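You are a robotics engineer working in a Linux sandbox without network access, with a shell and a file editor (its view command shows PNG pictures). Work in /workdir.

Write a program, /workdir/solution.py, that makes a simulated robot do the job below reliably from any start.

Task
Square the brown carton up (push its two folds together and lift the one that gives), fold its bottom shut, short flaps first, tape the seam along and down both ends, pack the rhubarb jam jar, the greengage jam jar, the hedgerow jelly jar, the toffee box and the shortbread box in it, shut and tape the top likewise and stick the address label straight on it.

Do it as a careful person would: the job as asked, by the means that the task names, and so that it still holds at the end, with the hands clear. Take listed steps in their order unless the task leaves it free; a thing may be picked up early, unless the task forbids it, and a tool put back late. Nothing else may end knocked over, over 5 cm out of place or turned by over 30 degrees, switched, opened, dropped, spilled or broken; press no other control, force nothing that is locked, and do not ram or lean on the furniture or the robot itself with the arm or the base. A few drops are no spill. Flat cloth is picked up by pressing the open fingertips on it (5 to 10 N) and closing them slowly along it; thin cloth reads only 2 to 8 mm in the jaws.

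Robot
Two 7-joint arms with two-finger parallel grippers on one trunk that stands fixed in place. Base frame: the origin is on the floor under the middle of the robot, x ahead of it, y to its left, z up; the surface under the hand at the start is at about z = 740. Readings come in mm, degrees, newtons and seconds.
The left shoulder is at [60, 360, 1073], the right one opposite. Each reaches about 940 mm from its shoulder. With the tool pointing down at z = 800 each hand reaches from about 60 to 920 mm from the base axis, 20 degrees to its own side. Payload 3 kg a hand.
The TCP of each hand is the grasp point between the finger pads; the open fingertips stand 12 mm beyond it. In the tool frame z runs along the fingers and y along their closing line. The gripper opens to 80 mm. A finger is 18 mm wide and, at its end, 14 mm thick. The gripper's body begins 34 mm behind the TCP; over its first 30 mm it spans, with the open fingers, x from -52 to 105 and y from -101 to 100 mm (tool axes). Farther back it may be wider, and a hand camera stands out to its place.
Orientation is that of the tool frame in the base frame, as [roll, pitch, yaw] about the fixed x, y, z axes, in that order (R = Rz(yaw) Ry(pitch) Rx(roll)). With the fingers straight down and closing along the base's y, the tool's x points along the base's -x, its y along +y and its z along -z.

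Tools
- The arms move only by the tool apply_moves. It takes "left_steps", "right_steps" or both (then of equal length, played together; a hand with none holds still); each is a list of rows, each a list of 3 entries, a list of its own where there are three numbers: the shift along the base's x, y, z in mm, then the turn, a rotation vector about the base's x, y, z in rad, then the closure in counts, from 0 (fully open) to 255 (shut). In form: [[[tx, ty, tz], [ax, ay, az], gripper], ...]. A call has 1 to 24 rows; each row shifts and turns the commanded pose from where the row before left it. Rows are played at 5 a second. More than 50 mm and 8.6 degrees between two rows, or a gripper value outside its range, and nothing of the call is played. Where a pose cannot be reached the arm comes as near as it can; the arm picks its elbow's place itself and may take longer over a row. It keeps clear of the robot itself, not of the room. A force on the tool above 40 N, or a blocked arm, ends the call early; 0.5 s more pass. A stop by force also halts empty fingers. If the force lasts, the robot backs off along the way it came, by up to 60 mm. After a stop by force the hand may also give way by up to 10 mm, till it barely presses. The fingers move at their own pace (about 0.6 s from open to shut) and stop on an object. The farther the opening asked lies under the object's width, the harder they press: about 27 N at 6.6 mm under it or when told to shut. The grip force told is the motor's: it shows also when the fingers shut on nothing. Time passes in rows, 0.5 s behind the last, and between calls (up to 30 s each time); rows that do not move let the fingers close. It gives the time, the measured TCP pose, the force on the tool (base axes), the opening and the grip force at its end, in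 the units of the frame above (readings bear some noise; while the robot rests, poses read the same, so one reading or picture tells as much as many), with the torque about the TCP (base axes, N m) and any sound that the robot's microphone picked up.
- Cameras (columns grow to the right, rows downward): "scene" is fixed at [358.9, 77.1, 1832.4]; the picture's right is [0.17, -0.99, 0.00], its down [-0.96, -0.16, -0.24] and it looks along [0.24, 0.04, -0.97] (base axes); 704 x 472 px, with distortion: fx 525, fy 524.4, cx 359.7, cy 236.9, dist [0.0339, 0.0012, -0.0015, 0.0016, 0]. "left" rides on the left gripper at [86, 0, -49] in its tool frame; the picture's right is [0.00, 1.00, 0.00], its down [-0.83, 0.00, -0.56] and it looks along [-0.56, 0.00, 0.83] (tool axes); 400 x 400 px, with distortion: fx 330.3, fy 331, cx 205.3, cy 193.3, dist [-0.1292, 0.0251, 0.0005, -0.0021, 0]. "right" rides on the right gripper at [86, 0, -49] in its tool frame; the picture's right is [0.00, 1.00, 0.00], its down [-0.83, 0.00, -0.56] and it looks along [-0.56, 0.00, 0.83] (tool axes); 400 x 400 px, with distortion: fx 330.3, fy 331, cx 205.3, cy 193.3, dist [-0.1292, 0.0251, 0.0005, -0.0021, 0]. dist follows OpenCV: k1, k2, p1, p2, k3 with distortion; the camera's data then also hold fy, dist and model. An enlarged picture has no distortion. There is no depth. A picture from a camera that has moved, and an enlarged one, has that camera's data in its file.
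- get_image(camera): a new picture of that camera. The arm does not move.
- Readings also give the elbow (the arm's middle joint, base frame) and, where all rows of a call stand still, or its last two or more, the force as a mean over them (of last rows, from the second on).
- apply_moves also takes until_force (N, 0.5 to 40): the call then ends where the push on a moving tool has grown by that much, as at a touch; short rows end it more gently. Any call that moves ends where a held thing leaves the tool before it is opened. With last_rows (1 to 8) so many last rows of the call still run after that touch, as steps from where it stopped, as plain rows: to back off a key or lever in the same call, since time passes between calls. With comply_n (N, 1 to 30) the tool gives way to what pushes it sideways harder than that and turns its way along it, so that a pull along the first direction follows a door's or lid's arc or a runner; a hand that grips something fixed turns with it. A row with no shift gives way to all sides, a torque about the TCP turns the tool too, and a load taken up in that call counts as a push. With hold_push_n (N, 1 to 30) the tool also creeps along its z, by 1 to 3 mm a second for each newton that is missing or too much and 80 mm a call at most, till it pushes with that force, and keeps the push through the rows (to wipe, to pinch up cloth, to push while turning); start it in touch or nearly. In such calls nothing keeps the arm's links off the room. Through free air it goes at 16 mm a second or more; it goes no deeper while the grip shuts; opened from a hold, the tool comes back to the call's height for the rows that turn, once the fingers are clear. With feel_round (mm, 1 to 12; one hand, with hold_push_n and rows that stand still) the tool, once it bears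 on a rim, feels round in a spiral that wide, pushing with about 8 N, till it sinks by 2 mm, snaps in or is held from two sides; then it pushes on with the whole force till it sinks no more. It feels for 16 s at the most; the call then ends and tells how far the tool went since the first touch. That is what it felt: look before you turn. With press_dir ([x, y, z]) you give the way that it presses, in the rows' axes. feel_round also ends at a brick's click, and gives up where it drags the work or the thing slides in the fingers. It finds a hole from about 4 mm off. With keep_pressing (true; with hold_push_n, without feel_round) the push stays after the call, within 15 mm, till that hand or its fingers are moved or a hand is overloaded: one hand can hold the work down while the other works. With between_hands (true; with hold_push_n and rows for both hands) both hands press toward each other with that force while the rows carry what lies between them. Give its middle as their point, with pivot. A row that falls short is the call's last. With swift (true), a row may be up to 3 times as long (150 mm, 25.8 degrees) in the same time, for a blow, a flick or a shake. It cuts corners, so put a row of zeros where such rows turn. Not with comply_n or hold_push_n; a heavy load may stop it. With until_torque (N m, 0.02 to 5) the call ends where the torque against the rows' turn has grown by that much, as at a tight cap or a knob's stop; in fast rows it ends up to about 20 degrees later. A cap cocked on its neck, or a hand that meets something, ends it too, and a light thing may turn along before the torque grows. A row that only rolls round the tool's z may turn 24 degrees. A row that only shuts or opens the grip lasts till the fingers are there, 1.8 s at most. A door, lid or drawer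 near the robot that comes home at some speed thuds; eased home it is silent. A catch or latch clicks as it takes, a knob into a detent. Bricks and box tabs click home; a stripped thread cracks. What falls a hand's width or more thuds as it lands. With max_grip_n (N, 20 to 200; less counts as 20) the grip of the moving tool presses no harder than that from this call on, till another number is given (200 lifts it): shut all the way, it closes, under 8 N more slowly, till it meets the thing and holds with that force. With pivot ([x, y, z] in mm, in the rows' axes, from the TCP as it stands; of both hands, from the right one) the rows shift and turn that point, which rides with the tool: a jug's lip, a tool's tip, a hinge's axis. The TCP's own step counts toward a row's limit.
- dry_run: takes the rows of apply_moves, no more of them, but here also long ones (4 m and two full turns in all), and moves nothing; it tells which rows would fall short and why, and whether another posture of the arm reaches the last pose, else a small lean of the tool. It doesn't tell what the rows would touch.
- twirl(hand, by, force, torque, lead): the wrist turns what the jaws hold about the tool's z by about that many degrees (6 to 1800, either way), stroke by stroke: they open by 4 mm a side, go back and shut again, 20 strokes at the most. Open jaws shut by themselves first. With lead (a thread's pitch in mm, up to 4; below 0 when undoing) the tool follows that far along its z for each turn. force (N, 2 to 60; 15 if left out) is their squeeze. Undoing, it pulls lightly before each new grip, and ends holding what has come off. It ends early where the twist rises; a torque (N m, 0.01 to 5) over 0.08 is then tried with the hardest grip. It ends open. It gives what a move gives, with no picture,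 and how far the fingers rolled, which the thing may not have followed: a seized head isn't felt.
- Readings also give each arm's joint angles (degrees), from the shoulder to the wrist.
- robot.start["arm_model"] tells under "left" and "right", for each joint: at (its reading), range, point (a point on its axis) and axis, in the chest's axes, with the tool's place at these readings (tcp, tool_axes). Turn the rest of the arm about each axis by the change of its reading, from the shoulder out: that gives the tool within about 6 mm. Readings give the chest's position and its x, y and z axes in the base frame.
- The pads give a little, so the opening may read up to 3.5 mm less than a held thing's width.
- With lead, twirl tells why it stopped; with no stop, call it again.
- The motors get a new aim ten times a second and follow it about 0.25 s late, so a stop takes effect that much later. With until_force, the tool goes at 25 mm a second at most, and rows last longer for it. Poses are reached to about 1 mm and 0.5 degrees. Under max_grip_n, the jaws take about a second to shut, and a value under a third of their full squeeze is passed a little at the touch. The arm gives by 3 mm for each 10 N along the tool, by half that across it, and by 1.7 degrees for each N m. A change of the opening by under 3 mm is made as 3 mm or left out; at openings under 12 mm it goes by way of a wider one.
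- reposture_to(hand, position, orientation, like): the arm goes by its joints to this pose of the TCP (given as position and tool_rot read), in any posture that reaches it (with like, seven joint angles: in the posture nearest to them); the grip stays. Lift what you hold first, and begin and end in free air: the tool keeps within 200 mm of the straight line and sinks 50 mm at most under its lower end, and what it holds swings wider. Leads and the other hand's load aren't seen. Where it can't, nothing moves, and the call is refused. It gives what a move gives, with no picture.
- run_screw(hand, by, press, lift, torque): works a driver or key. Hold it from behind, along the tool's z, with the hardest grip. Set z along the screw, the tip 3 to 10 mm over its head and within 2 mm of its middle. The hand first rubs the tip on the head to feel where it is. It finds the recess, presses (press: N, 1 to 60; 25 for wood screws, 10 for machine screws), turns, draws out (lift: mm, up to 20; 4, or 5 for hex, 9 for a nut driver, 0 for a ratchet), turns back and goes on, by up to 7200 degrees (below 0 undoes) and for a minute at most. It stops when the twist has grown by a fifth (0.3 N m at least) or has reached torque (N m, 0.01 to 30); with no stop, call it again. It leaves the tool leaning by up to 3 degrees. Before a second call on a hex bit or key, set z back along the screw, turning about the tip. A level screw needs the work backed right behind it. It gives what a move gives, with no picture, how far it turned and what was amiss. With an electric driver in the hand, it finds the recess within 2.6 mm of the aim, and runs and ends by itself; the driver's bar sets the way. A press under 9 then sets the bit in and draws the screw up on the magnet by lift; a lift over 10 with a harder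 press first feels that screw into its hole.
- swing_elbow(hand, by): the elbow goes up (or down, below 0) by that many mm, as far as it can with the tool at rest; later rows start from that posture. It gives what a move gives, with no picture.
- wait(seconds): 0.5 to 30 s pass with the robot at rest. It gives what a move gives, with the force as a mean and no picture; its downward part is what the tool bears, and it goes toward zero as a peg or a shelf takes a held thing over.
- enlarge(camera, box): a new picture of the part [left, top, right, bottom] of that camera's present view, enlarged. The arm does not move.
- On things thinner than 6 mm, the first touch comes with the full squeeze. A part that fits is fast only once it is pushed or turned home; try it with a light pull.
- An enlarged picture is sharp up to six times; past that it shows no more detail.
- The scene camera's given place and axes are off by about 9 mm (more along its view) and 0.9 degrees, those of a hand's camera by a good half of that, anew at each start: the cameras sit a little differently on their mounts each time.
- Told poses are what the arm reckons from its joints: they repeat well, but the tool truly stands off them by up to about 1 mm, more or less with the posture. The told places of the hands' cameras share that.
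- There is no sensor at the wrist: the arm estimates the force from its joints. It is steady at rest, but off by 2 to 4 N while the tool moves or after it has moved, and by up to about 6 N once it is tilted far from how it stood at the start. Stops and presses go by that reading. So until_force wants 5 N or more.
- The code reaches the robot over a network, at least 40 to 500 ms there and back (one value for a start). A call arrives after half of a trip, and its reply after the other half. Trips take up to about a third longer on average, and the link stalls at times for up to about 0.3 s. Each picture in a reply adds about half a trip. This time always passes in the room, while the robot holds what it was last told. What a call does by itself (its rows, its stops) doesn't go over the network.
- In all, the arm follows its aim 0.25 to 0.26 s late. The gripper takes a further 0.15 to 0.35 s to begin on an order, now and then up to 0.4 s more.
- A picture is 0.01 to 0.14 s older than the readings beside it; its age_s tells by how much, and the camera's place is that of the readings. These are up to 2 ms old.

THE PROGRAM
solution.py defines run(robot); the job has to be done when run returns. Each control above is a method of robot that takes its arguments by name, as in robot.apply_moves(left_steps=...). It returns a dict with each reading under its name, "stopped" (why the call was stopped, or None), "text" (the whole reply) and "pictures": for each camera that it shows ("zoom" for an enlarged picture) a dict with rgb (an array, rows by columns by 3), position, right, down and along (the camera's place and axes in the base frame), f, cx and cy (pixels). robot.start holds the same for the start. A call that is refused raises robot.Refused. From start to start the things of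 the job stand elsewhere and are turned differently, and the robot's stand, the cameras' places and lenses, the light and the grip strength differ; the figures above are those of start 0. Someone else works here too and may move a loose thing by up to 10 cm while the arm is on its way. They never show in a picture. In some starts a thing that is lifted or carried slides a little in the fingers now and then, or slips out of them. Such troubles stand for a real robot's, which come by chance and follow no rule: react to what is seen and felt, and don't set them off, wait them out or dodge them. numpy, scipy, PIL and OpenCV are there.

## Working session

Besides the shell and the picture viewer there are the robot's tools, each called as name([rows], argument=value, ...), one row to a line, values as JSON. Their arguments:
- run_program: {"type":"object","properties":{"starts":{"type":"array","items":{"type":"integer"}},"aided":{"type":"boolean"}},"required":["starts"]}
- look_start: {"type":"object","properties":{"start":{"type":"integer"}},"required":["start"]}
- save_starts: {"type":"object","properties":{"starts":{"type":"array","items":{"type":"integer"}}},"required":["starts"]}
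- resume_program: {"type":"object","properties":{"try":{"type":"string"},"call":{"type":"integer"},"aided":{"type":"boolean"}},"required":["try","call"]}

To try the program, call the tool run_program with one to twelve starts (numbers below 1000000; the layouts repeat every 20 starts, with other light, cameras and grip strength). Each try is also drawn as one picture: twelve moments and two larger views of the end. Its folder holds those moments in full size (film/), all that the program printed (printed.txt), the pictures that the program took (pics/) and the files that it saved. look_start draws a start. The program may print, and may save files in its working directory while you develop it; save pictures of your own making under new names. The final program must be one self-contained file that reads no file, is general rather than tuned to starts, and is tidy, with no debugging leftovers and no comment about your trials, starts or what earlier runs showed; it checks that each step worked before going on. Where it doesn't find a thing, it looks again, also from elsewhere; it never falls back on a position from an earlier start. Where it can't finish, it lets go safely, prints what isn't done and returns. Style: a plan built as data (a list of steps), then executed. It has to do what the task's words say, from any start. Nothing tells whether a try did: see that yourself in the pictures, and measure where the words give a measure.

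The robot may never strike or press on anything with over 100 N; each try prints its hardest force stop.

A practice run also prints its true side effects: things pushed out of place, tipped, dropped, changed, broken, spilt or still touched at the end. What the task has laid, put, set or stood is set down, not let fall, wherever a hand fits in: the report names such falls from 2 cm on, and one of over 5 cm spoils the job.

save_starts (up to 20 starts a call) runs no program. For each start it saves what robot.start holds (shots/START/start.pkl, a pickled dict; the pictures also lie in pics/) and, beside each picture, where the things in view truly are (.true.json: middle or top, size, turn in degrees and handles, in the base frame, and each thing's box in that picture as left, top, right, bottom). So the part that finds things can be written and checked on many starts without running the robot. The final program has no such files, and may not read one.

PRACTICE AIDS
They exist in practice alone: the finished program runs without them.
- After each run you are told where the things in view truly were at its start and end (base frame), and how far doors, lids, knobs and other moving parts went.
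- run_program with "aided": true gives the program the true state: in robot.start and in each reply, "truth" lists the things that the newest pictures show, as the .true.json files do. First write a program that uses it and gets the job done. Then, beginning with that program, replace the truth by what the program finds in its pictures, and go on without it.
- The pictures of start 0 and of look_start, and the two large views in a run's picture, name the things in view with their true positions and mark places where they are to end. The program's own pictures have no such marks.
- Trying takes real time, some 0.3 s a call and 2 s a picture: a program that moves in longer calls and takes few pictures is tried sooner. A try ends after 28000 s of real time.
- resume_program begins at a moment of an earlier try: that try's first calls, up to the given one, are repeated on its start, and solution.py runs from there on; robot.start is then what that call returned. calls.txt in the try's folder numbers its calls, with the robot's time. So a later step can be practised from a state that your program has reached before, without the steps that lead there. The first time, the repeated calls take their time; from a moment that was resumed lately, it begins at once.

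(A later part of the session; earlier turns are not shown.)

View /workdir/view/m0.png

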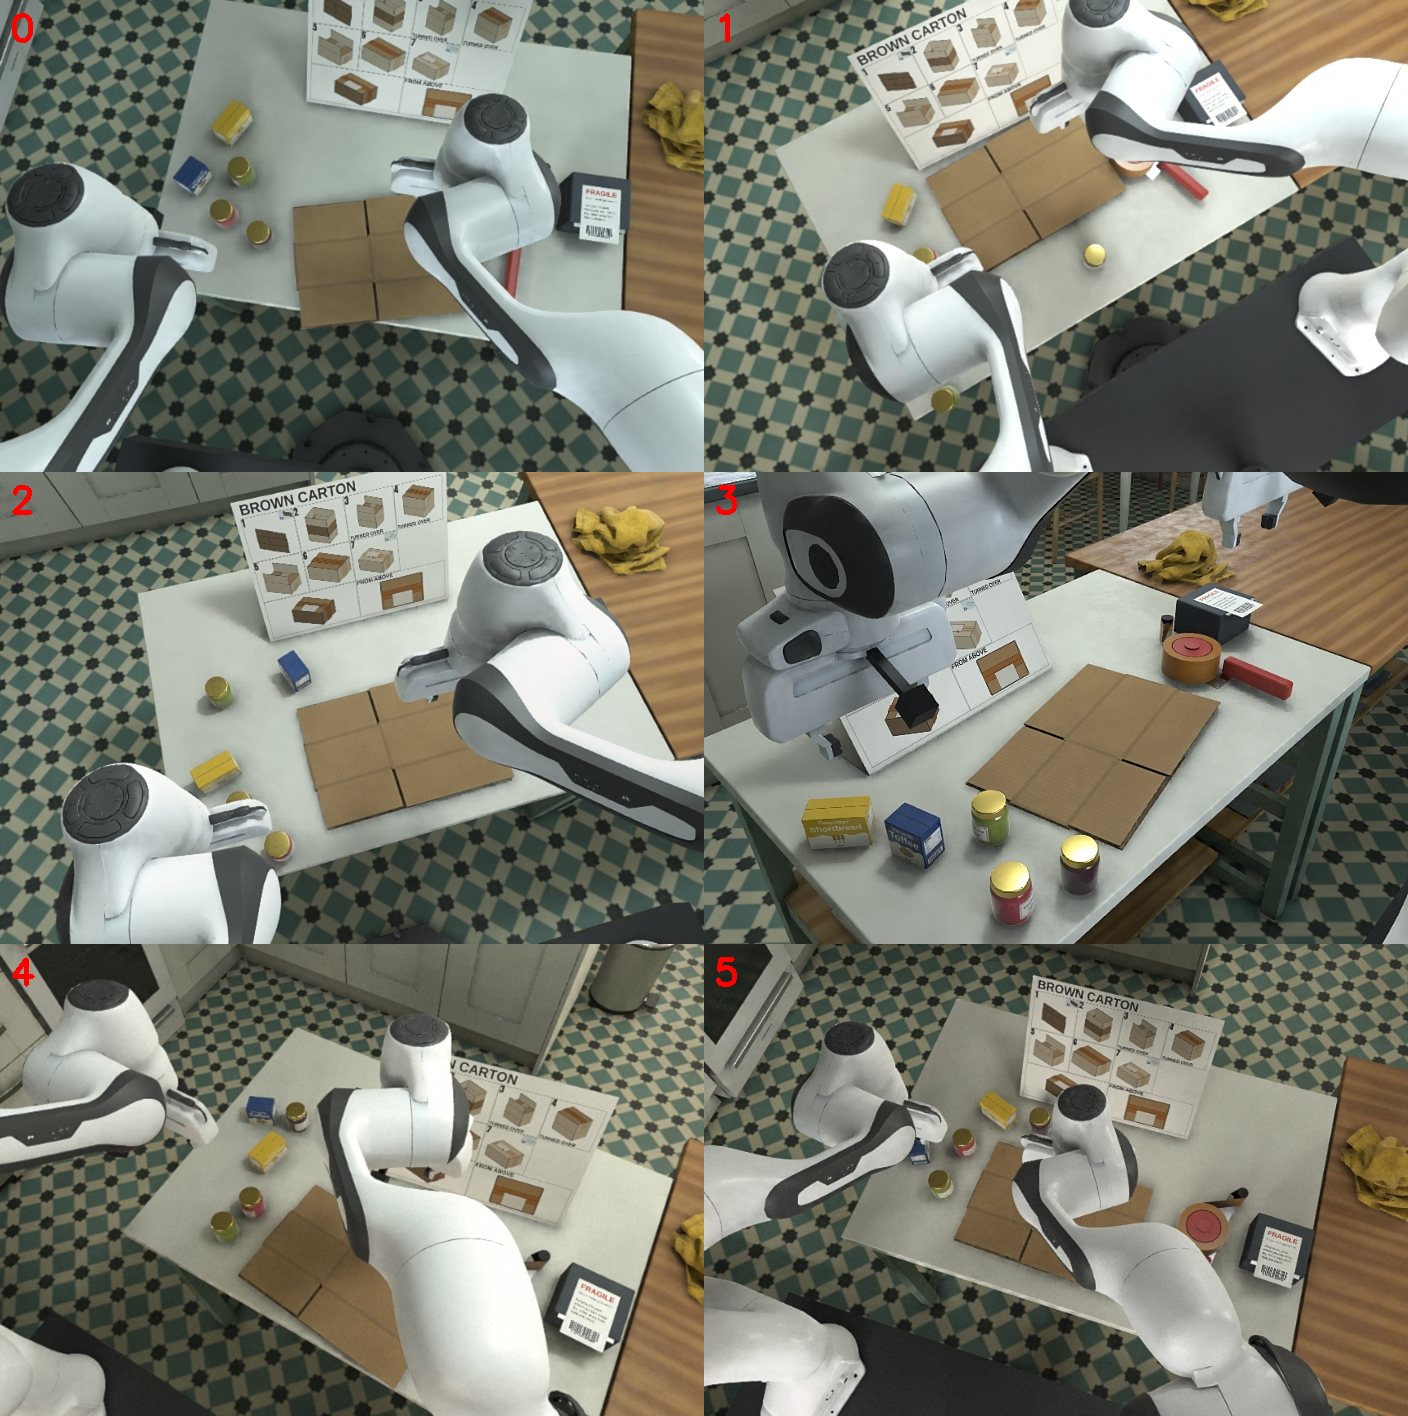

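View /workdir/view/m6.png

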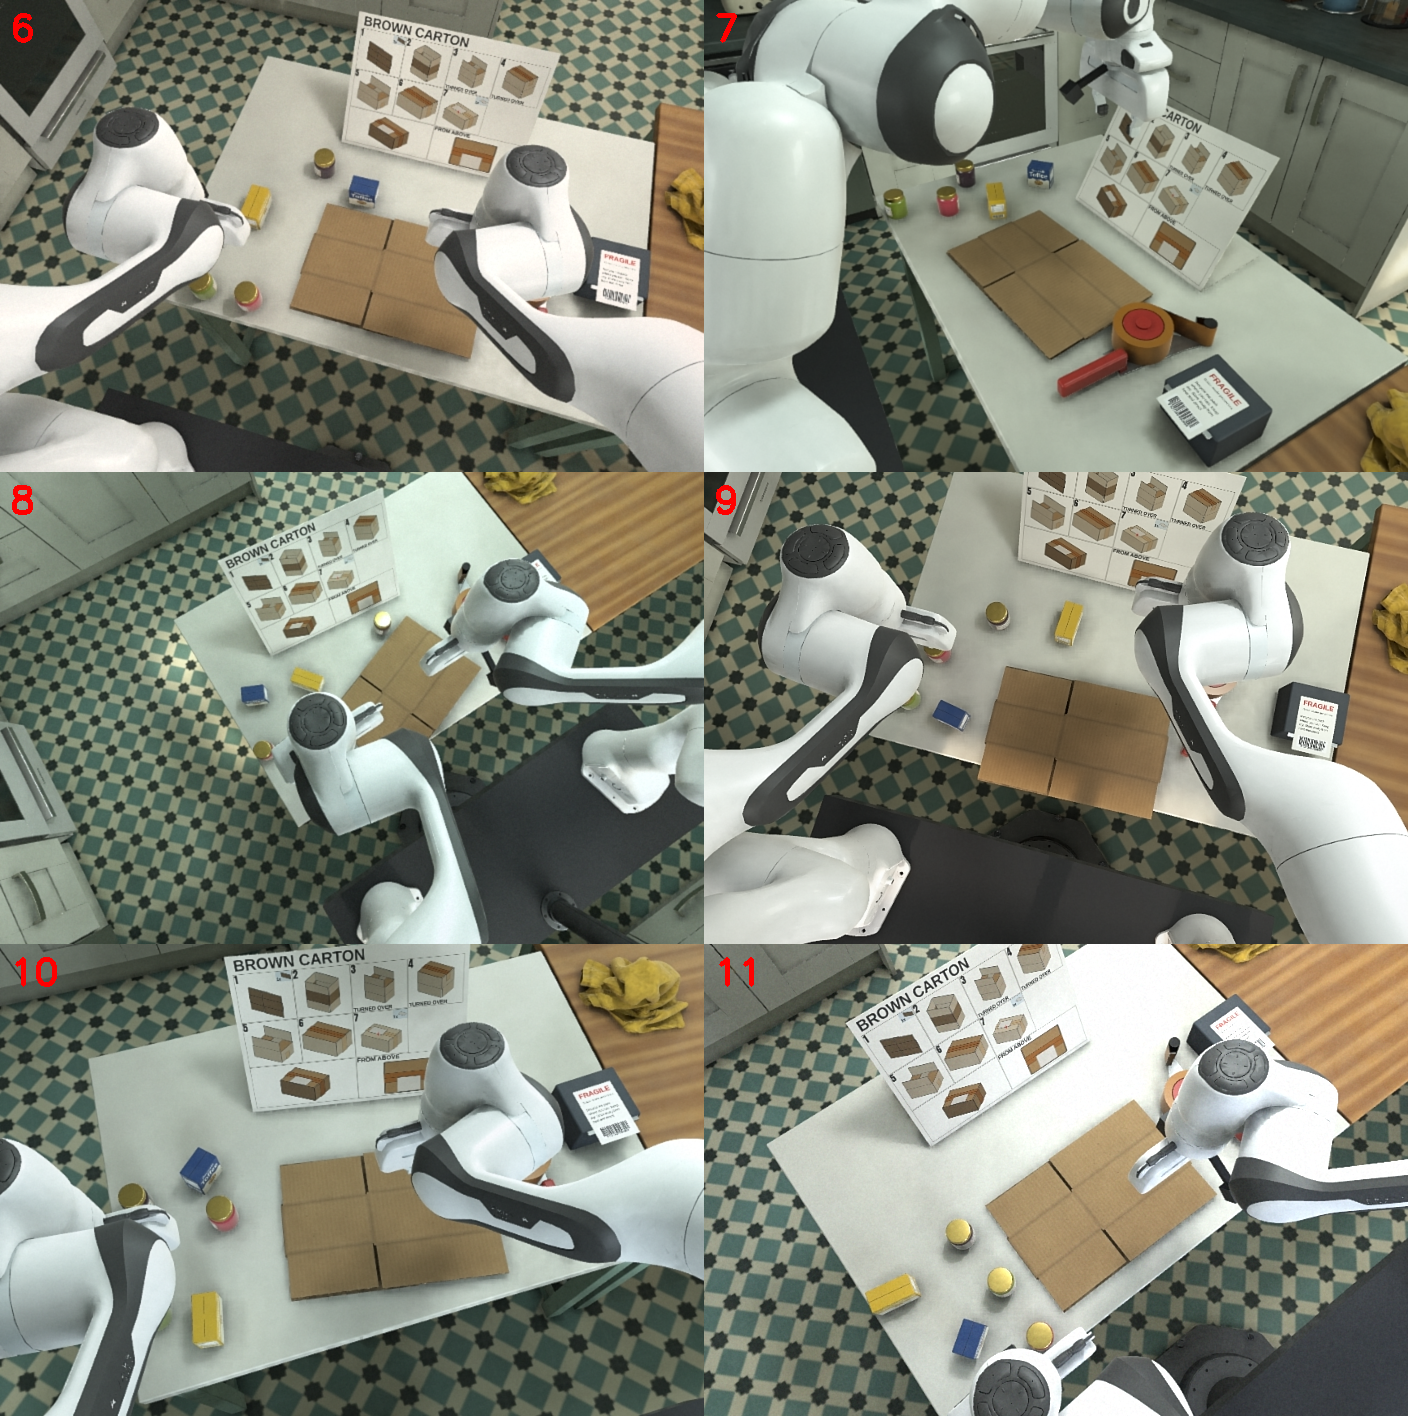

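View /workdir/view/m12.png

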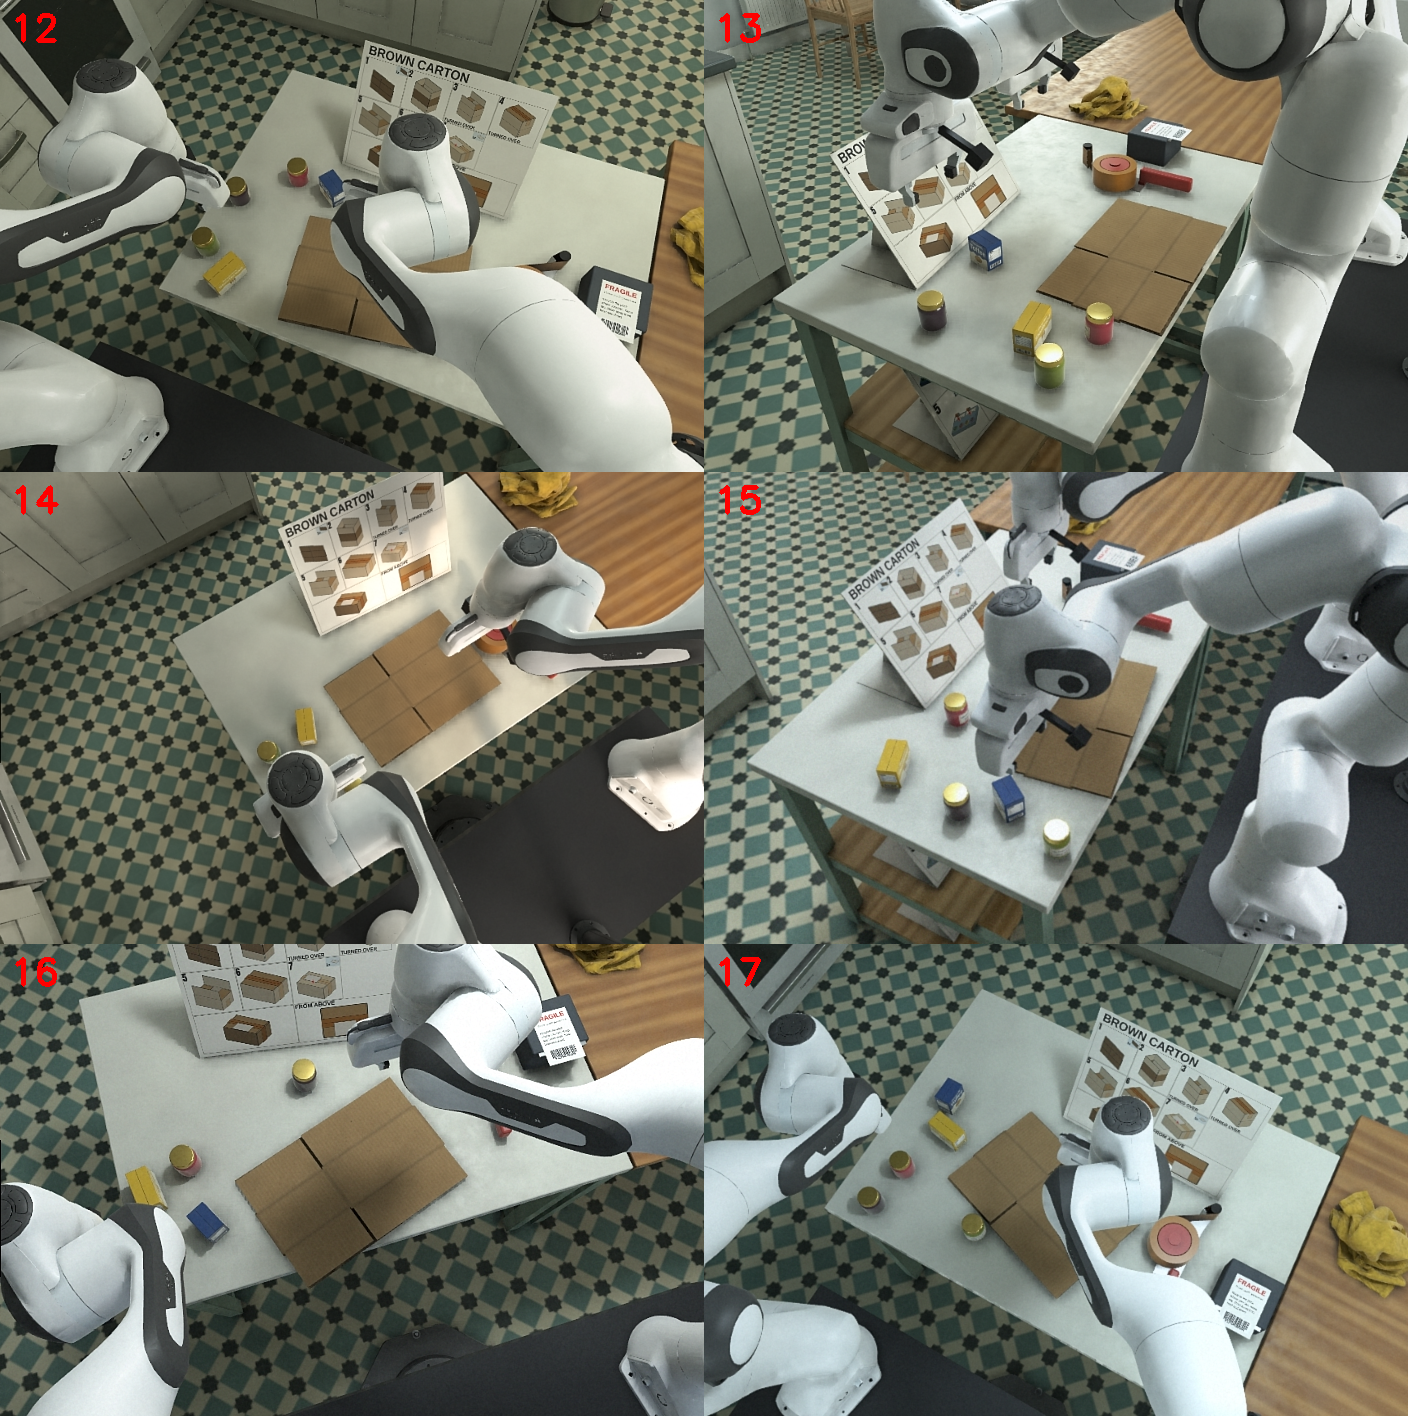

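```bash
cd /workdir; cat > solution.py <<'E'
import numpy as np, json, os, sys
def run(robot):
    print(os.getcwd(), sys.path, os.listdir('.'))
    print(dir(robot))
    print(json.dumps(robot.start.get('truth')))
    r=robot.apply_moves(left_steps=[[[-10,25,0],[0,0,0],0]]*10, right_steps=[[[-40,-40,10],[0,0,0],0]]*10)
    print(r.keys()); print(r['text'])
    r=robot.get_image(camera='scene')
    print(r.keys()); print(r['text']); print(r['pictures'].keys())
    for t in r['truth']: print(t)
    for box in ([110,90,350,250],[430,100,640,240],[250,180,540,380]):
        r=robot.enlarge(camera='scene',box=box)
        print(r['text'], r['pictures']['zoom']['rgb'].shape)
E
```

```text
(no output)
```

run_program(starts=[3], aided=true)

```text
start 3: the program crashed; ended at 0 s after 1 calls; force stops 0; side effects: none; picture: runs/003_start3/film.png
truly, at the start (base frame, mm): brown carton middle [604.0, 57.0, 742.0], turned -76.0 degrees; rhubarb jam jar middle [482.0, 299.0, 771.0], turned -50.0 degrees; brown carton inside top [560.0, 46.0, 823.0], turned -76.0 degrees; greengage jam jar middle [597.0, 236.0, 771.0], turned 162.0 degrees; hedgerow jelly jar middle [454.0, 211.0, 771.0], turned 11.0 degrees; toffee box middle [644.0, 324.0, 770.0], turned 15.0 degrees; shortbread box middle [739.0, 379.0, 767.0], turned -131.0 degrees; address label middle [685.0, -470.0, 815.0], turned -90.0 degrees; brown carton back bottom flap middle [554.0, -120.0, 751.0], turned to 0.0 degrees (shut 90.0, open 0.0); brown carton back wall middle [642.0, -98.0, 751.0], turned to 178.0 degrees (shut 90.0, open 0.0); brown carton left top flap middle [680.0, 112.0, 748.0], turned to 0.0 degrees (shut 90.0, open 0.0); brown carton left wall middle [595.0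, 91.0, 748.0], turned to 2.0 degrees (shut 90.0, open 0.0); red tape gun middle [615.0, -311.0, 769.0], turned -1.0 degrees; brown carton front bottom flap middle [515.0, 35.0, 742.0], turned to 0.0 degrees (shut 90.0, open 0.0); brown carton left bottom flap middle [510.0, 70.0, 748.0], turned to 0.0 degrees (shut 90.0, open 0.0); brown carton front top flap middle [692.0, 79.0, 742.0], turned to 0.0 degrees (shut 90.0, open 0.0)
truly, at the end (base frame, mm): brown carton middle [604.0, 57.0, 742.0], turned -76.0 degrees; rhubarb jam jar middle [482.0, 299.0, 771.0], turned -50.0 degrees; brown carton inside top [560.0, 46.0, 823.0], turned -76.0 degrees; greengage jam jar middle [597.0, 236.0, 771.0], turned 162.0 degrees; hedgerow jelly jar middle [454.0, 211.0, 771.0], turned 11.0 degrees; toffee box middle [644.0, 324.0, 770.0], turned 15.0 degrees; shortbread box middle [739.0, 379.0, 767.0], turned -131.0 degrees; address label middle [685.0, -470.0, 815.0], turned -90.0 degrees; brown carton back bottom flap middle [554.0, -120.0, 751.0], turned to 0.0 degrees (shut 90.0, open 0.0); brown carton back wall middle [642.0, -98.0, 751.0], turned to 178.0 degrees (shut 90.0, open 0.0); brown carton left top flap middle [680.0, 112.0, 748.0], turned to 0.0 degrees (shut 90.0, open 0.0); brown carton left wall middle [595.0, 91.0, 748.0], turned to 2.0 degrees (shut 90.0, open 0.0); red tape gun middle [615.0, -311.0, 769.0], turned -1.0 degrees; brown carton front bottom flap middle [515.0, 35.0, 742.0], turned to 0.0 degrees (shut 90.0, open 0.0); brown carton left bottom flap middle [510.0, 70.0, 748.0], turned to 0.0 degrees (shut 90.0, open 0.0); brown carton front top flap middle [692.0, 79.0, 742.0], turned to 0.0 degrees (shut 90.0, open 0.0)
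truly, parts that move: brown carton back bottom flap turns from 90 (shut) to 0 (open) degrees: 0 at the start, 0 to 0 on the way, 0 at the end; brown carton back wall turns from 90 (shut) to 0 (open) degrees: 178 at the start, 178 to 178 on the way, 178 at the end; brown carton left top flap turns from 90 (shut) to 0 (open) degrees: 0 at the start, 0 to 0 on the way, 0 at the end; brown carton left wall turns from 90 (shut) to 0 (open) degrees: 2 at the start, 2 to 2 on the way, 2 at the end; brown carton front bottom flap turns from 90 (shut) to 0 (open) degrees: 0 at the start, 0 to 0 on the way, 0 at the end; brown carton left bottom flap turns from 90 (shut) to 0 (open) degrees: 0 at the start, 0 to 0 on the way, 0 at the end; brown carton front top flap turns from 90 (shut) to 0 (open) degrees: 0 at the start, 0 to 0 on the way, 0 at the end
z": [740.0, 795.0]}, {"name": "address label", "centre": [685.0, -470.0, 815.0], "size": [76.0, 114.0, 0.0], "yaw": -90.0, "tilt": 0, "foot_top_z": [814.0, 816.0]}, {"name": "brown carton back bottom flap", "centre": [554.0, -120.0, 751.0], "handles": [[531.0, -164.0, 751.0]], "moves": "turns", "axis": [0.24, -0.97, 0.0], "pivot": [593.0, -111.0, 751.0], "now": 0.0, "shut_open": [90.0, 0.0]}, {"name": "brown carton back wall", "centre": [642.0, -98.0, 751.0], "moves": "turns", "axis": [-0.97, -0.24, 0.0], "pivot": [670.0, -210.0, 749.0], "now": 178.0, "shut_open": [90.0, 0.0]}, {"name": "brown carton left top flap", "centre": [680.0, 112.0, 748.0], "handles": [[711.0, 120.0, 748.0]], "moves": "turns", "axis": [-0.24, 0.97, -0.03], "pivot": [641.0, 102.0, 748.0], "now": 0.0, "shut_open": [90.0, 0.0]}, {"name": "brown carton left wall", "centre": [595.0, 91.0, 748.0], "moves": "turns", "axis": [-0.97, -0.24, 0.0], "pivot": [615.0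, 13.0, 749.0], "now": 2.0, "shut_open": [90.0, 0.0]}, {"name": "red tape gun", "centre": [615.0, -311.0, 769.0], "size": [307.0, 125.0, 58.0], "yaw": -1.0, "tilt": 0, "foot_top_z": [740.0, 798.0], "handles": [[521.0, -327.0, 769.0]]}, {"name": "brown carton front bottom flap", "centre": [515.0, 35.0, 742.0], "handles": [[475.0, 63.0, 742.0]], "moves": "turns", "axis": [-0.24, 0.97, 0.0], "pivot": [555.0, 45.0, 742.0], "now": 0.0, "shut_open": [90.0, 0.0]}, {"name": "brown carton left bottom flap", "centre": [510.0, 70.0, 748.0], "handles": [[485.0, 37.0, 749.0]], "moves": "turns", "axis": [0.24, -0.97, 0.03], "pivot": [550.0, 80.0, 748.0], "now": 0.0, "shut_open": [90.0, 0.0]}, {"name": "brown carton front top flap", "centre": [692.0, 79.0, 742.0], "handles": [[724.0, 87.0, 742.0]], "moves": "turns", "axis": [0.24, -0.97, 0.0], "pivot": [653.0, 69.0, 742.0], "now": 0.0, "shut_open": [90.0, 0.0]}]
Traceback (most recent call last):
  File "solution.py", line 6, in run
    r=robot.apply_moves(left_steps=[[[-10,25,0],[0,0,0],0]]*10, right_steps=[[[-40,-40,10],[0,0,0],0]]*10)
Refused: row 1 steps farther than a row can; nothing moved
```

```bash
cd /workdir; ls -R runs/003_start3; head -c 900 runs/003_start3/printed.txt; cat runs/003_start3/calls.txt; python3 -c "
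import pickle
for i in range(20):
    s=pickle.load(open(f'shots/{i}/start.pkl','rb'))
    p=s['pictures']['scene']
    print(i,s['left_position'],s['right_position'],s['left_tool_rot'],s['right_tool_rot'],s['chest position'],p['position'],p['f'],p['rgb'].shape, s['pictures']['left']['f'])
"
```

```text
runs/003_start3:
film
film.png
pics
printed.txt
solution.py

runs/003_start3/film:
00_0s.png
01_0s.png
02_0s.png
03_0s.png
04_0s.png
05_0s.png
06_0s.png
07_0s.png
08_0s.png
09_0s.png
10_0s.png
11_0s.png

runs/003_start3/pics:
000_left.json
000_left.png
000_right.json
000_right.png
000_scene.json
000_scene.png
['Refused', '__class__', '__delattr__', '__dict__', '__dir__', '__doc__', '__eq__', '__firstlineno__', '__format__', '__ge__', '__getattr__', '__getattribute__', '__getstate__', '__gt__', '__hash__', '__init__', '__init_subclass__', '__le__', '__lt__', '__module__', '__ne__', '__new__', '__reduce__', '__reduce_ex__', '__repr__', '__setattr__', '__sizeof__', '__static_attributes__', '__str__', '__subclasshook__', '__weakref__', '_answ0 [474.7, 384.2, 1071.9] [649.3, -40.4, 1020.4] [-180.0, 0.0, 180.0] [180.0, 0.0, 180.0] [-0.0, 0.1, 1073.0] [ 358.9   77.1 1832.4] 525.0 (472, 704, 3) 330.3
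1 [458.1, 337.9, 1100.7] [604.8, -41.9, 1085.9] [180.0, 0.0, 180.0] [-180.0, 0.1, 180.0] [0.0, -0.1, 1073.0] [ 301.8  195.1 1917.8] 527.3 (472, 704, 3) 330.3
2 [444.2, 269.0, 1045.9] [551.3, -133.1, 1091.3] [-180.0, 0.0, 180.0] [-180.0, 0.0, 180.0] [0.0, 0.2, 1073.1] [ 299.4   87.8 1766.9] 514.8 (472, 704, 3) 330.3
3 [589.0, 373.6, 1007.1] [495.6, -159.5, 1092.5] [-180.0, 0.0, -179.9] [180.0, 0.0, -179.9] [-0.0, 0.1, 1073.2] [  83.6  612.5 1390.7] 638.3 (472, 704, 3) 330.3
4 [493.0, 342.4, 1055.6] [628.4, -29.1, 1057.3] [180.0, 0.0, -180.0] [180.0, -0.1, -179.9] [-0.0, 0.0, 1073.2] [ 190.  -198.7 1791.2] 536.4 (472, 704, 3) 330.3
5 [462.8, 286.2, 1065.3] [482.0, -54.8, 1034.1] [-180.0, 0.0, -180.0] [180.0, 0.0, 180.0] [0.1, 0.1, 1073.0] [  39.3 -175.7 2092.5] 639.2 (472, 704, 3) 330.3
6 [409.7, 334.3, 1040.1] [506.3, -128.0, 1017.9] [-180.0, 0.0, 180.0] [-180.0, 0.0, -180.0] [-0.0, -0.1, 1073.0] [ 120.   -35.2 1832.8] 538.1 (472, 704, 3) 330.3
7 [400.9, 344.0, 1043.6] [666.4, -42.4, 1098.8] [-180.0, 0.0, 180.0] [179.9, 0.1, 180.0] [-0.0, 0.0, 1072.9] [ 170.  -713.8 1493.8] 516.5 (472, 704, 3) 330.3
8 [450.6, 252.6, 1078.3] [479.3, -75.4, 1032.8] [-180.0, 0.0, -180.0] [-180.0, 0.0, 180.0] [-0.0, -0.1, 1073.1] [ 359.7  257.5 1811.3] 384.8 (472, 704, 3) 330.3
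9 [471.4, 306.7, 1083.0] [597.8, -141.4, 1091.7] [-180.0, -0.1, 179.9] [180.0, 0.0, -179.9] [0.0, -0.1, 1073.0] [ 280.1  -25.1 1883.5] 518.6 (472, 704, 3) 330.3
10 [521.0, 304.9, 1092.8] [586.7, -161.8, 991.4] [180.0, 0.0, 180.0] [-180.0, 0.0, 180.0] [0.3, -0.0, 1073.0] [ 215.1   62.3 1847.4] 639.2 (472, 704, 3) 330.3
11 [400.3, 364.4, 1010.1] [527.5, -17.8, 1004.1] [179.9, 0.0, 179.9] [-180.0, -0.1, -179.9] [-0.1, 0.0, 1073.0] [ 402.8  307.1 1817.3] 549.1 (472, 704, 3) 330.3
12 [408.1, 332.8, 1051.7] [483.1, -45.6, 1031.4] [180.0, 0.0, -179.9] [-180.0, 0.0, 180.0] [0.0, 0.0, 1073.1] [  88.  -125.8 1817.5] 514.1 (472, 704, 3) 330.3
13 [574.0, 322.8, 1068.6] [672.2, -113.9, 1031.9] [-179.9, 0.0, 180.0] [-180.0, 0.0, 179.9] [0.1, 0.0, 1073.1] [ -10.4  953.1 1544. ] 639.2 (472, 704, 3) 330.3
14 [404.8, 328.5, 996.1] [502.8, -124.0, 995.6] [180.0, -0.1, -179.9] [180.0, 0.0, -180.0] [-0.1, -0.0, 1073.0] [ 313.4  295.  1791.1] 423.9 (472, 704, 3) 330.3
15 [454.3, 431.1, 1002.4] [646.6, 37.1, 1025.8] [-180.0, 0.1, -179.9] [-180.0, 0.0, 180.0] [-0.2, 0.1, 1073.0] [ 112.3  976.  1773.9] 639.2 (472, 704, 3) 330.3
16 [479.5, 499.5, 996.9] [627.6, -19.7, 1072.1] [179.9, -0.1, 180.0] [-180.0, 0.0, -180.0] [0.0, -0.0, 1072.9] [ 254.3  193.4 1883.6] 586.1 (472, 704, 3) 330.3
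17 [454.0, 515.8, 1039.8] [554.3, 9.6, 1069.6] [-179.9, 0.0, -180.0] [-180.0, -0.1, -179.9] [-0.0, 0.1, 1073.1] [ 166.2 -102.7 2143.6] 639.2 (472, 704, 3) 330.3
18 [440.4, 351.7, 1032.2] [480.2, -70.5, 1045.4] [180.0, 0.0, -180.0] [-180.0, 0.0, 180.0] [-0.1, 0.0, 1072.9] [ 320.9   39.4 1853.7] 554.0 (472, 704, 3) 330.3
19 [483.2, 429.8, 1029.2] [666.3, 0.8, 1038.2] [180.0, -0.1, -180.0] [-180.0, 0.0, 180.0] [-0.2, -0.0, 1073.2] [ 235.5   98.1 1876.1] 496.8 (472, 704, 3) 330.3cat: runs/003_start3/calls.txt: No such file or directory
```

```bash
cd /workdir; mkdir -p dev; cat > dev/lib.py <<'E'
import numpy as np, json, cv2, pickle
from scipy.spatial.transform import Rotation as Rot, Slerp
np.set_printoptions(precision=1,suppress=True,linewidth=160)
def unit(v):
    v=np.asarray(v,float); return v/np.linalg.norm(v)
def frame(z,x=None,y=None):
    z=unit(z)
    if y is None:
        x=np.asarray(x,float); x=unit(x-z*(x@z)); y=np.cross(z,x)
    else:
        y=np.asarray(y,float); y=unit(y-z*(y@z)); x=np.cross(y,z)
    return np.column_stack([x,y,z])
def rot(axis,deg): return Rot.from_rotvec(unit(axis)*np.radians(deg)).as_matrix()
DOWN=frame([0,0,-1],x=[-1,0,0])
X,Y,Z=np.eye(3)
def Rz(d): return rot(Z,d)
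CAMP=np.array([86,0,-49.]); CAMA=unit([-0.561,0,0.828])
class Bot:
    def __init__(s,robot):
        s.r=robot; s.last=robot.start; s.p={}; s.R={}; s.g={}; s.n=0
        for h in('left','right'):
            s.sync(h); w=s.last[h+'_grip_width']
            s.g[h]=255 if s.last[h+'_grasp_force']>8 else int(np.clip(round((80-w)/80*255),0,255))
    def sync(s,h):
        s.p[h],s.R[h]=s.pose(h)
    def pose(s,h):
        return np.array(s.last[h+'_position'],float),Rot.from_euler('xyz',s.last[h+'_tool_rot'],degrees=True).as_matrix()
    def F(s,h): return np.array(s.last[h+'_ft_force'])
    def q(s,h): return np.array(s.last[h+'_joint angles'])
    def w(s,h): return s.last[h+'_grip_width']
    def show(s,tag=''):
        t=s.last
        print(f"[{s.n}] {tag} t={t['clock']} stop={t['stopped']}")
        for h in('left','right'):
            print('   ',h[0],np.array(t[h+'_position']),np.array(t[h+'_tool_rot']),'F',np.array(t[h+'_ft_force']),'w',t[h+'_grip_width'],t[h+'_grasp_force'],'q',np.round(s.q(h)).astype(int))
    def call(s,name,**kw):
        r=getattr(s.r,name)(**kw); s.n+=1
        if 'left_position' in r: s.last=r
        return r
    def go(s,left=None,right=None,step=40,turn=7,hold=0,**kw):
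        """each: list of (p,R,g) waypoints"""
        way={h:w for h,w in(('left',left),('right',right)) if w is not None}
        for h in way:
            if isinstance(way[h],tuple): way[h]=[way[h]]
        n=max(len(w) for w in way.values())
        rows={h:[] for h in way}; cur={h:(s.p[h],s.R[h],s.g[h]) for h in way}; track={h:[] for h in way}
        for i in range(n):
            tg={};k=1
            for h,w in way.items():
                e=w[min(i,len(w)-1)]; e=tuple(e)+(None,)*(3-len(e))
                e=tuple(c if a is None else a for a,c in zip(e,cur[h]))
                d=np.asarray(e[0],float)-cur[h][0]; a=Rot.from_matrix(e[1]@cur[h][1].T).as_rotvec()
                tg[h]=(e,d,a); k=max(k,int(np.ceil(np.linalg.norm(d)/step-1e-6)),int(np.ceil(np.degrees(np.linalg.norm(a))/turn-1e-6)))
            for h,(e,d,a) in tg.items():
                for j in range(k):
                    rows[h].append([(d/k).tolist(),(a/k).tolist(),int(e[2])])
                    track[h].append((cur[h][0]+d*(j+1)/k,Rot.from_rotvec(a*(j+1)/k).as_matrix()@cur[h][1],int(e[2])))
                cur[h]=(np.asarray(e[0],float),e[1],int(e[2]))
        for h in way:
            rows[h]+=[[[0,0,0],[0,0,0],cur[h][2]]]*hold; track[h]+=[cur[h]]*hold
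        N=len(next(iter(rows.values())))
        for i in range(0,N,24):
            r=s.call('apply_moves',**{h+'_steps':rows[h][i:i+24] for h in way},**kw)
            for h in way: s.p[h],s.R[h],s.g[h]=track[h][min(i+24,N)-1]
            if r['stopped']:
                print('STOPPED',r['stopped'])
                for h in way: s.sync(h)
                return r
            for h in way:
                e=np.linalg.norm(s.pose(h)[0]-s.p[h])
                if e>8: print('SHORT',h,e,r['text'][:300]); s.sync(h)
        return r
    def mv(s,h,p=None,R=None,g=None,**kw): return s.go(**{h:(p,R,g)},**kw)
    def by(s,h,d,**kw): return s.mv(h,s.p[h]+np.array(d,float),**kw)
    def grip(s,h,g,**kw): return s.mv(h,g=g,**kw)
    def pic(s,cam,name=None,box=None):
        r=s.call('get_image',camera=cam) if box is None else s.call('enlarge',camera=cam,box=box)
        p=r['pictures'][cam if box is None else 'zoom']; s.truth=r.get('truth')
        if name:
            cv2.imwrite(name+'.png',p['rgb'][:,:,::-1]); pickle.dump((p,s.truth,{k:v for k,v in s.last.items() if k!='pictures'}),open(name+'.pkl','wb'))
        return p
    def rep(s,h,p,R,like=None):
        kw={} if like is None else {'like':list(map(float,like))}
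        r=s.call('reposture_to',hand=h,position=list(map(float,p)),orientation=Rot.from_matrix(R).as_euler('xyz',degrees=True).tolist(),**kw); s.sync(h); return r
def look_pose(target,along,dist,down):
    """tool pose with the hand camera looking at target; down = picture's down hint"""
    a=unit(along); d=np.asarray(down,float); d=unit(d-a*(d@a)); r=np.cross(d,a)
    Rc=np.column_stack([r,d,a]); Rt=np.column_stack([[0,1,0],np.cross(CAMA,[0,1,0]),CAMA])
    R=Rc@Rt.T
    return np.asarray(target,float)-a*dist-R@CAMP,R
def tdict(tr): return {t['name'].replace('brown carton ','') :t for t in tr}
E
cat > solution.py <<'E'
import sys; sys.path.insert(0,'/workdir/dev')
from lib import *
def run(robot):
    b=Bot(robot)
    r=b.go(left=([400,600,1050],DOWN),right=([400,-560,1100],DOWN))
    print(r.keys()); print(r['text']); print(r['pictures'].keys())
    b.pic('scene','s')
    print([t['name'] for t in b.truth])
    T=tdict(b.truth); print(T.get('carton leaflet'))
    b.pic('scene','z1',[110,90,360,290])
    b.pic('scene','z2',[430,100,610,240])
    b.pic('scene','z3',[250,180,540,380])
    b.mv('right',*look_pose([640,-311,769],[0,0,-1],330,[1,0,0])); b.show()
    b.pic('right','g1',[0,0,400,400])
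    b.mv('right',*look_pose([720,-311,769],[0.3,0,-1],220,[1,0,0])); b.show()
    b.pic('right','g2',[0,0,400,400])
    b.mv('right',*look_pose([685,-470,800],[0.7,0,-.7],260,[1,0,0])); b.show()
    b.pic('right','l1',[0,0,400,400])
E
```

```text
(no output)
```

run_program(starts=[3], aided=true)

```text
start 3: the program ran to its end; ended at 9 s after 11 calls; force stops 0; side effects: none; picture: runs/004_start3/film.png
truly, at the start (base frame, mm): brown carton middle [604.0, 57.0, 742.0], turned -76.0 degrees; rhubarb jam jar middle [482.0, 299.0, 771.0], turned -50.0 degrees; brown carton inside top [560.0, 46.0, 823.0], turned -76.0 degrees; greengage jam jar middle [597.0, 236.0, 771.0], turned 162.0 degrees; hedgerow jelly jar middle [454.0, 211.0, 771.0], turned 11.0 degrees; toffee box middle [644.0, 324.0, 770.0], turned 15.0 degrees; shortbread box middle [739.0, 379.0, 767.0], turned -131.0 degrees; address label middle [685.0, -470.0, 815.0], turned -90.0 degrees; brown carton back bottom flap middle [554.0, -120.0, 751.0], turned to 0.0 degrees (shut 90.0, open 0.0); brown carton back wall middle [642.0, -98.0, 751.0], turned to 178.0 degrees (shut 90.0, open 0.0); brown carton left top flap middle [680.0, 112.0, 748.0], turned to 0.0 degrees (shut 90.0, open 0.0); brown carton left wall middle [595.0, 91.0, 748.0], turned to 2.0 degrees (shut 90.0, open 0.0); red tape gun middle [615.0, -311.0, 769.0], turned -1.0 degrees; brown carton front bottom flap middle [515.0, 35.0, 742.0], turned to 0.0 degrees (shut 90.0, open 0.0); brown carton left bottom flap middle [510.0, 70.0, 748.0], turned to 0.0 degrees (shut 90.0, open 0.0); brown carton front top flap middle [692.0, 79.0, 742.0], turned to 0.0 degrees (shut 90.0, open 0.0)
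truly, at the end (base frame, mm): brown carton middle [604.0, 57.0, 742.0], turned -76.0 degrees; rhubarb jam jar middle [482.0, 299.0, 771.0], turned -50.0 degrees; brown carton inside top [560.0, 46.0, 823.0], turned -76.0 degrees; greengage jam jar middle [597.0, 236.0, 771.0], turned 162.0 degrees; hedgerow jelly jar middle [454.0, 211.0, 771.0], turned 11.0 degrees; toffee box middle [644.0, 324.0, 770.0], turned 15.0 degrees; shortbread box middle [739.0, 379.0, 767.0], turned -131.0 degrees; address label middle [685.0, -470.0, 815.0], turned -90.0 degrees; label feeder middle [711.0, -470.0, 777.0], turned -90.0 degrees; red tape gun middle [615.0, -311.0, 769.0], turned -1.0 degrees; brown carton back bottom flap middle [554.0, -120.0, 751.0], turned to 0.0 degrees (shut 90.0, open 0.0); brown carton back wall middle [642.0, -98.0, 751.0], turned to 178.0 degrees (shut 90.0, open 0.0); yellow t-shirt middle [931.0, -682.0, 772.0], its own corners (two of the hem, then the upper outer ends) [[936.0, -761.0, 741.0], [927.0, -689.0, 741.0], [1029.0, -632.0, 741.0], [854.0, -736.0, 741.0]], the middle of its top edge [953.0, -598.0, 745.0], 20% lying open
truly, parts that move: brown carton back bottom flap turns from 90 (shut) to 0 (open) degrees: 0 at the start, 0 to 0 on the way, 0 at the end; brown carton back wall turns from 90 (shut) to 0 (open) degrees: 178 at the start, 178 to 178 on the way, 178 at the end; brown carton left top flap turns from 90 (shut) to 0 (open) degrees: 0 at the start, 0 to 0 on the way, 0 at the end; brown carton left wall turns from 90 (shut) to 0 (open) degrees: 2 at the start, 2 to 2 on the way, 2 at the end; brown carton front bottom flap turns from 90 (shut) to 0 (open) degrees: 0 at the start, 0 to 0 on the way, 0 at the end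; brown carton left bottom flap turns from 90 (shut) to 0 (open) degrees: 0 at the start, 0 to 0 on the way, 0 at the end; brown carton front top flap turns from 90 (shut) to 0 (open) degrees: 0 at the start, 0 to 0 on the way, 0 at the end; brown carton back top flap turns from 90 (shut) to 0 (open) degrees: 0 at the start, 0 to 0 on the way, 0 at the end
dict_keys(['stopped', 'text', 'clock', 'left_position', 'left_tool_rot', 'left_ft_force', 'left_moment', 'left_grip_width', 'left_grasp_force', 'left_joint angles', 'left_elbow', 'right_position', 'right_tool_rot', 'right_ft_force', 'right_moment', 'right_grip_width', 'right_grasp_force', 'right_joint angles', 'right_elbow', "left joints allow a turn about the tool's z of", "right joints allow a turn about the tool's z of", 'chest position', 'chest axes', 'truth', 'pictures'])
clock: 2.8
left_position: [400.0, 600.1, 1050.4]
left_tool_rot: [-179.9, 0.1, -179.9]
left_ft_force: [1.6, -0.8, 0.5]
left_moment: [0.17, -0.04, 0.1]
left_grip_width: 80.1
left_grasp_force: 0.0
left_joint angles: [-16.7, -22.6, -17.8, 144.4, -7.8, 57.4, -28.9]
left_elbow: [5.9, 370.1, 1395.2]
right_position: [399.8, -560.9, 1100.4]
right_tool_rot: [179.9, 0.0, -179.8]
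right_ft_force: [-0.8, 0.1, 1.8]
right_moment: [-0.01, -0.17, -0.04]
right_grip_width: 80.1
right_grasp_force: 0.1
right_joint angles: [-3.9, -31.1, -23.8, 142.3, -12.9, 67.2, -19.7]
right_elbow: [-40.0, -387.2, 1383.1]
left joints allow a turn about the tool's z of: [220.0, -160.0]
right joints allow a turn about the tool's z of: [150.0, -230.0]
chest position: [0.2, 0.2, 1073.2]
chest axes: [[1.0, 0.0, -0.0003], [0.0, 1.0, -0.0001], [0.0003, 0.0001, 1.0]]
dict_keys([])
['brown carton', 'rhubarb jam jar', 'brown carton inside', 'greengage jam jar', 'hedgerow jelly jar', 'toffee box', 'shortbread box', 'address label']
None
[6]  t=5.6 stop=None
    l [ 399.5  599.7 1050.2] [ 179.9    0.  -179.9] F [-0.1  0.  -0.1] w 80.1 0.1 q [-17 -22 -18 144  -8  57 -29]
    r [ 683.9 -310.8 1011.2] [-179.8  -34.2  180. ] F [ 0.1 -1.   2.7] w 80.1 0.1 q [  8  44  -8  61   6 110   1]
[8]  t=7.0 stop=None
    l [ 400.   599.8 1049.8] [-180.     0.  -179.9] F [-0.4 -0.4  0.2] w 80.1 0.1 q [-17 -22 -18 144  -8  57 -29]
    r [ 724.3 -311.3  907.2] [ 179.9  -17.4 -179.9] F [-1.9  1.   1. ] w 80.1 0.1 q [ 11  42 -10  79   8  77   0]
[10]  t=8.8 stop=None
    l [ 400.3  599.7 1049.6] [-180.    -0.1 -179.9] F [ 0.5 -1.1 -0.3] w 80.1 0.0 q [-17 -22 -18 144  -8  57 -29]
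    r [ 594.4 -470.2  951.7] [-179.9   10.9 -180. ] F [-0.5 -1.2 -0.4] w 80.1 0.2 q [  5   5 -17 135   7  30 -18]
```

```bash
cd /workdir; cat > tools/cat.py <<'E'
import sys,cv2,numpy as np,glob
# cat.py out cols width files...
out,cols,w=sys.argv[1],int(sys.argv[2]),int(sys.argv[3])
ims=[]
for f in sys.argv[4:]:
    im=cv2.imread(f); h=int(im.shape[0]*w/im.shape[1]); im=cv2.resize(im,(w,h),interpolation=cv2.INTER_AREA if w<im.shape[1] else cv2.INTER_CUBIC)
    cv2.putText(im,f.split('/')[-1][:-4],(4,16),0,0.5,(0,0,255),1); ims.append(im)
rows=[]
for i in range(0,len(ims),cols):
    r=ims[i:i+cols]; H=max(x.shape[0] for x in r)
    r=[np.pad(x,((0,H-x.shape[0]),(0,0),(0,0))) for x in r]
    while len(r)<cols: r.append(r[0]*0)
    rows.append(np.hstack(r))
cv2.imwrite('/workdir/view/'+out+'.png',np.vstack(rows))
E
cd runs/004_start3; ls . pics; python3 -c "
import cv2
for n in 'z1 z2 g1'.split(): print(cv2.imread(n+'.png').shape)"; python3 ../../tools/cat.py a 2 700 z1.png z2.png g1.png g2.png; cat calls.txt
```

```text
.:
calls.txt
film
film.png
g1.pkl
g1.png
g2.pkl
g2.png
l1.pkl
l1.png
pics
printed.txt
s.pkl
s.png
solution.py
z1.pkl
z1.png
z2.pkl
z2.png
z3.pkl
z3.png

pics:
000_left.json
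000_left.png
000_right.json
000_right.png
000_scene.json
000_scene.png
002_scene.json
002_scene.png
003_zoom.json
003_zoom.png
004_zoom.json
004_zoom.png
005_zoom.json
005_zoom.png
007_zoom.json
007_zoom.png
009_zoom.json
009_zoom.png
012_zoom.json
012_zoom.png
(474, 704, 3)
(474, 704, 3)
(400, 400, 3)
1 2.8 s apply_moves
2 2.8 s get_image
3 2.9 s enlarge
4 3.0 s enlarge
5 3.0 s enlarge
6 5.6 s apply_moves
7 5.7 s enlarge
8 7.0 s apply_moves
9 7.0 s enlarge
10 8.8 s apply_moves
11 8.8 s enlarge
```

View /workdir/view/a.png

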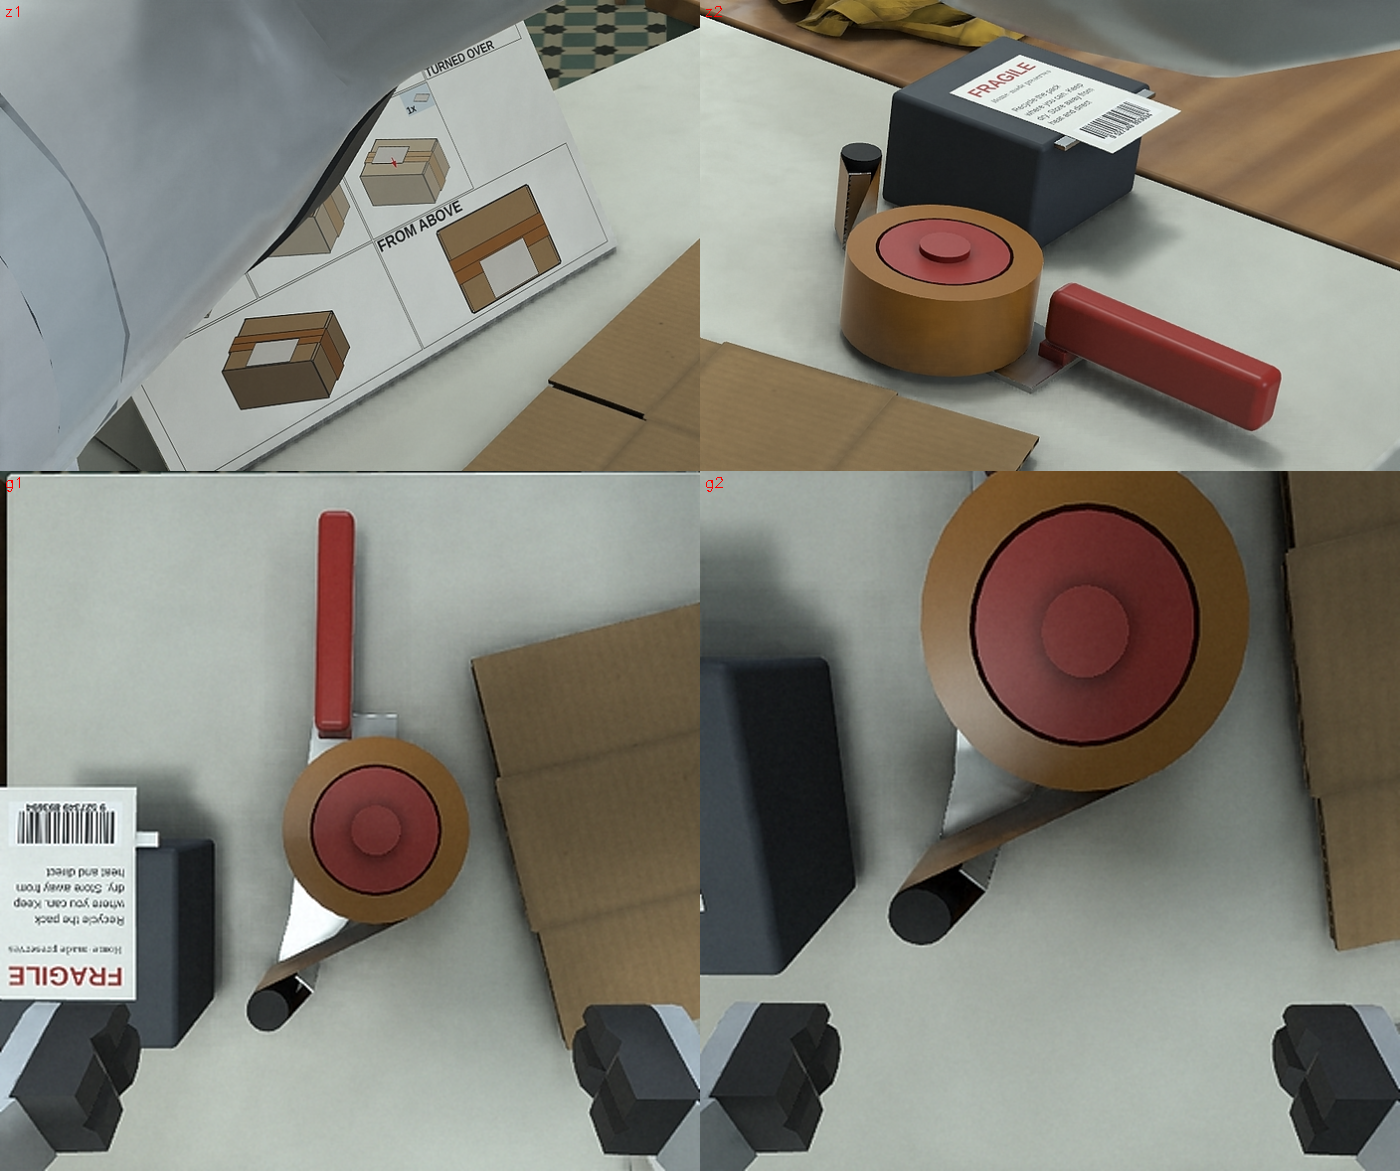

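```bash
cd /workdir; cat > solution.py <<'E'
import sys; sys.path.insert(0,'/workdir/dev')
from lib import *
def run(robot):
    b=Bot(robot)
    r=b.go(left=([400,600,1050],DOWN),right=([400,-560,1100],DOWN))
    for i,bx in enumerate(([340,10,450,85],[440,20,560,100],[340,65,450,140],[400,70,520,150],[410,115,530,195])):
        b.pic('scene',f'z{i}',bx)
    # gun: centre 569,-273 yaw 5
    n=np.array([569,-273,769.])+Rz(5)@[140,-50,0]
    b.mv('right',*look_pose(n,[0,0,-1],200,[1,0,0])); b.show()
    b.pic('right','g1',[120,110,290,280])
    b.mv('right',*look_pose(n+[0,0,100],[0.1,-0.7,-0.7],220,[1,0,0])); b.show()
    b.mv('right',*look_pose(n,[0.1,-0.7,-0.7],220,[1,0,0])); b.show()
    b.pic('right','g2',[120,110,290,280])
E
```

```text
(no output)
```

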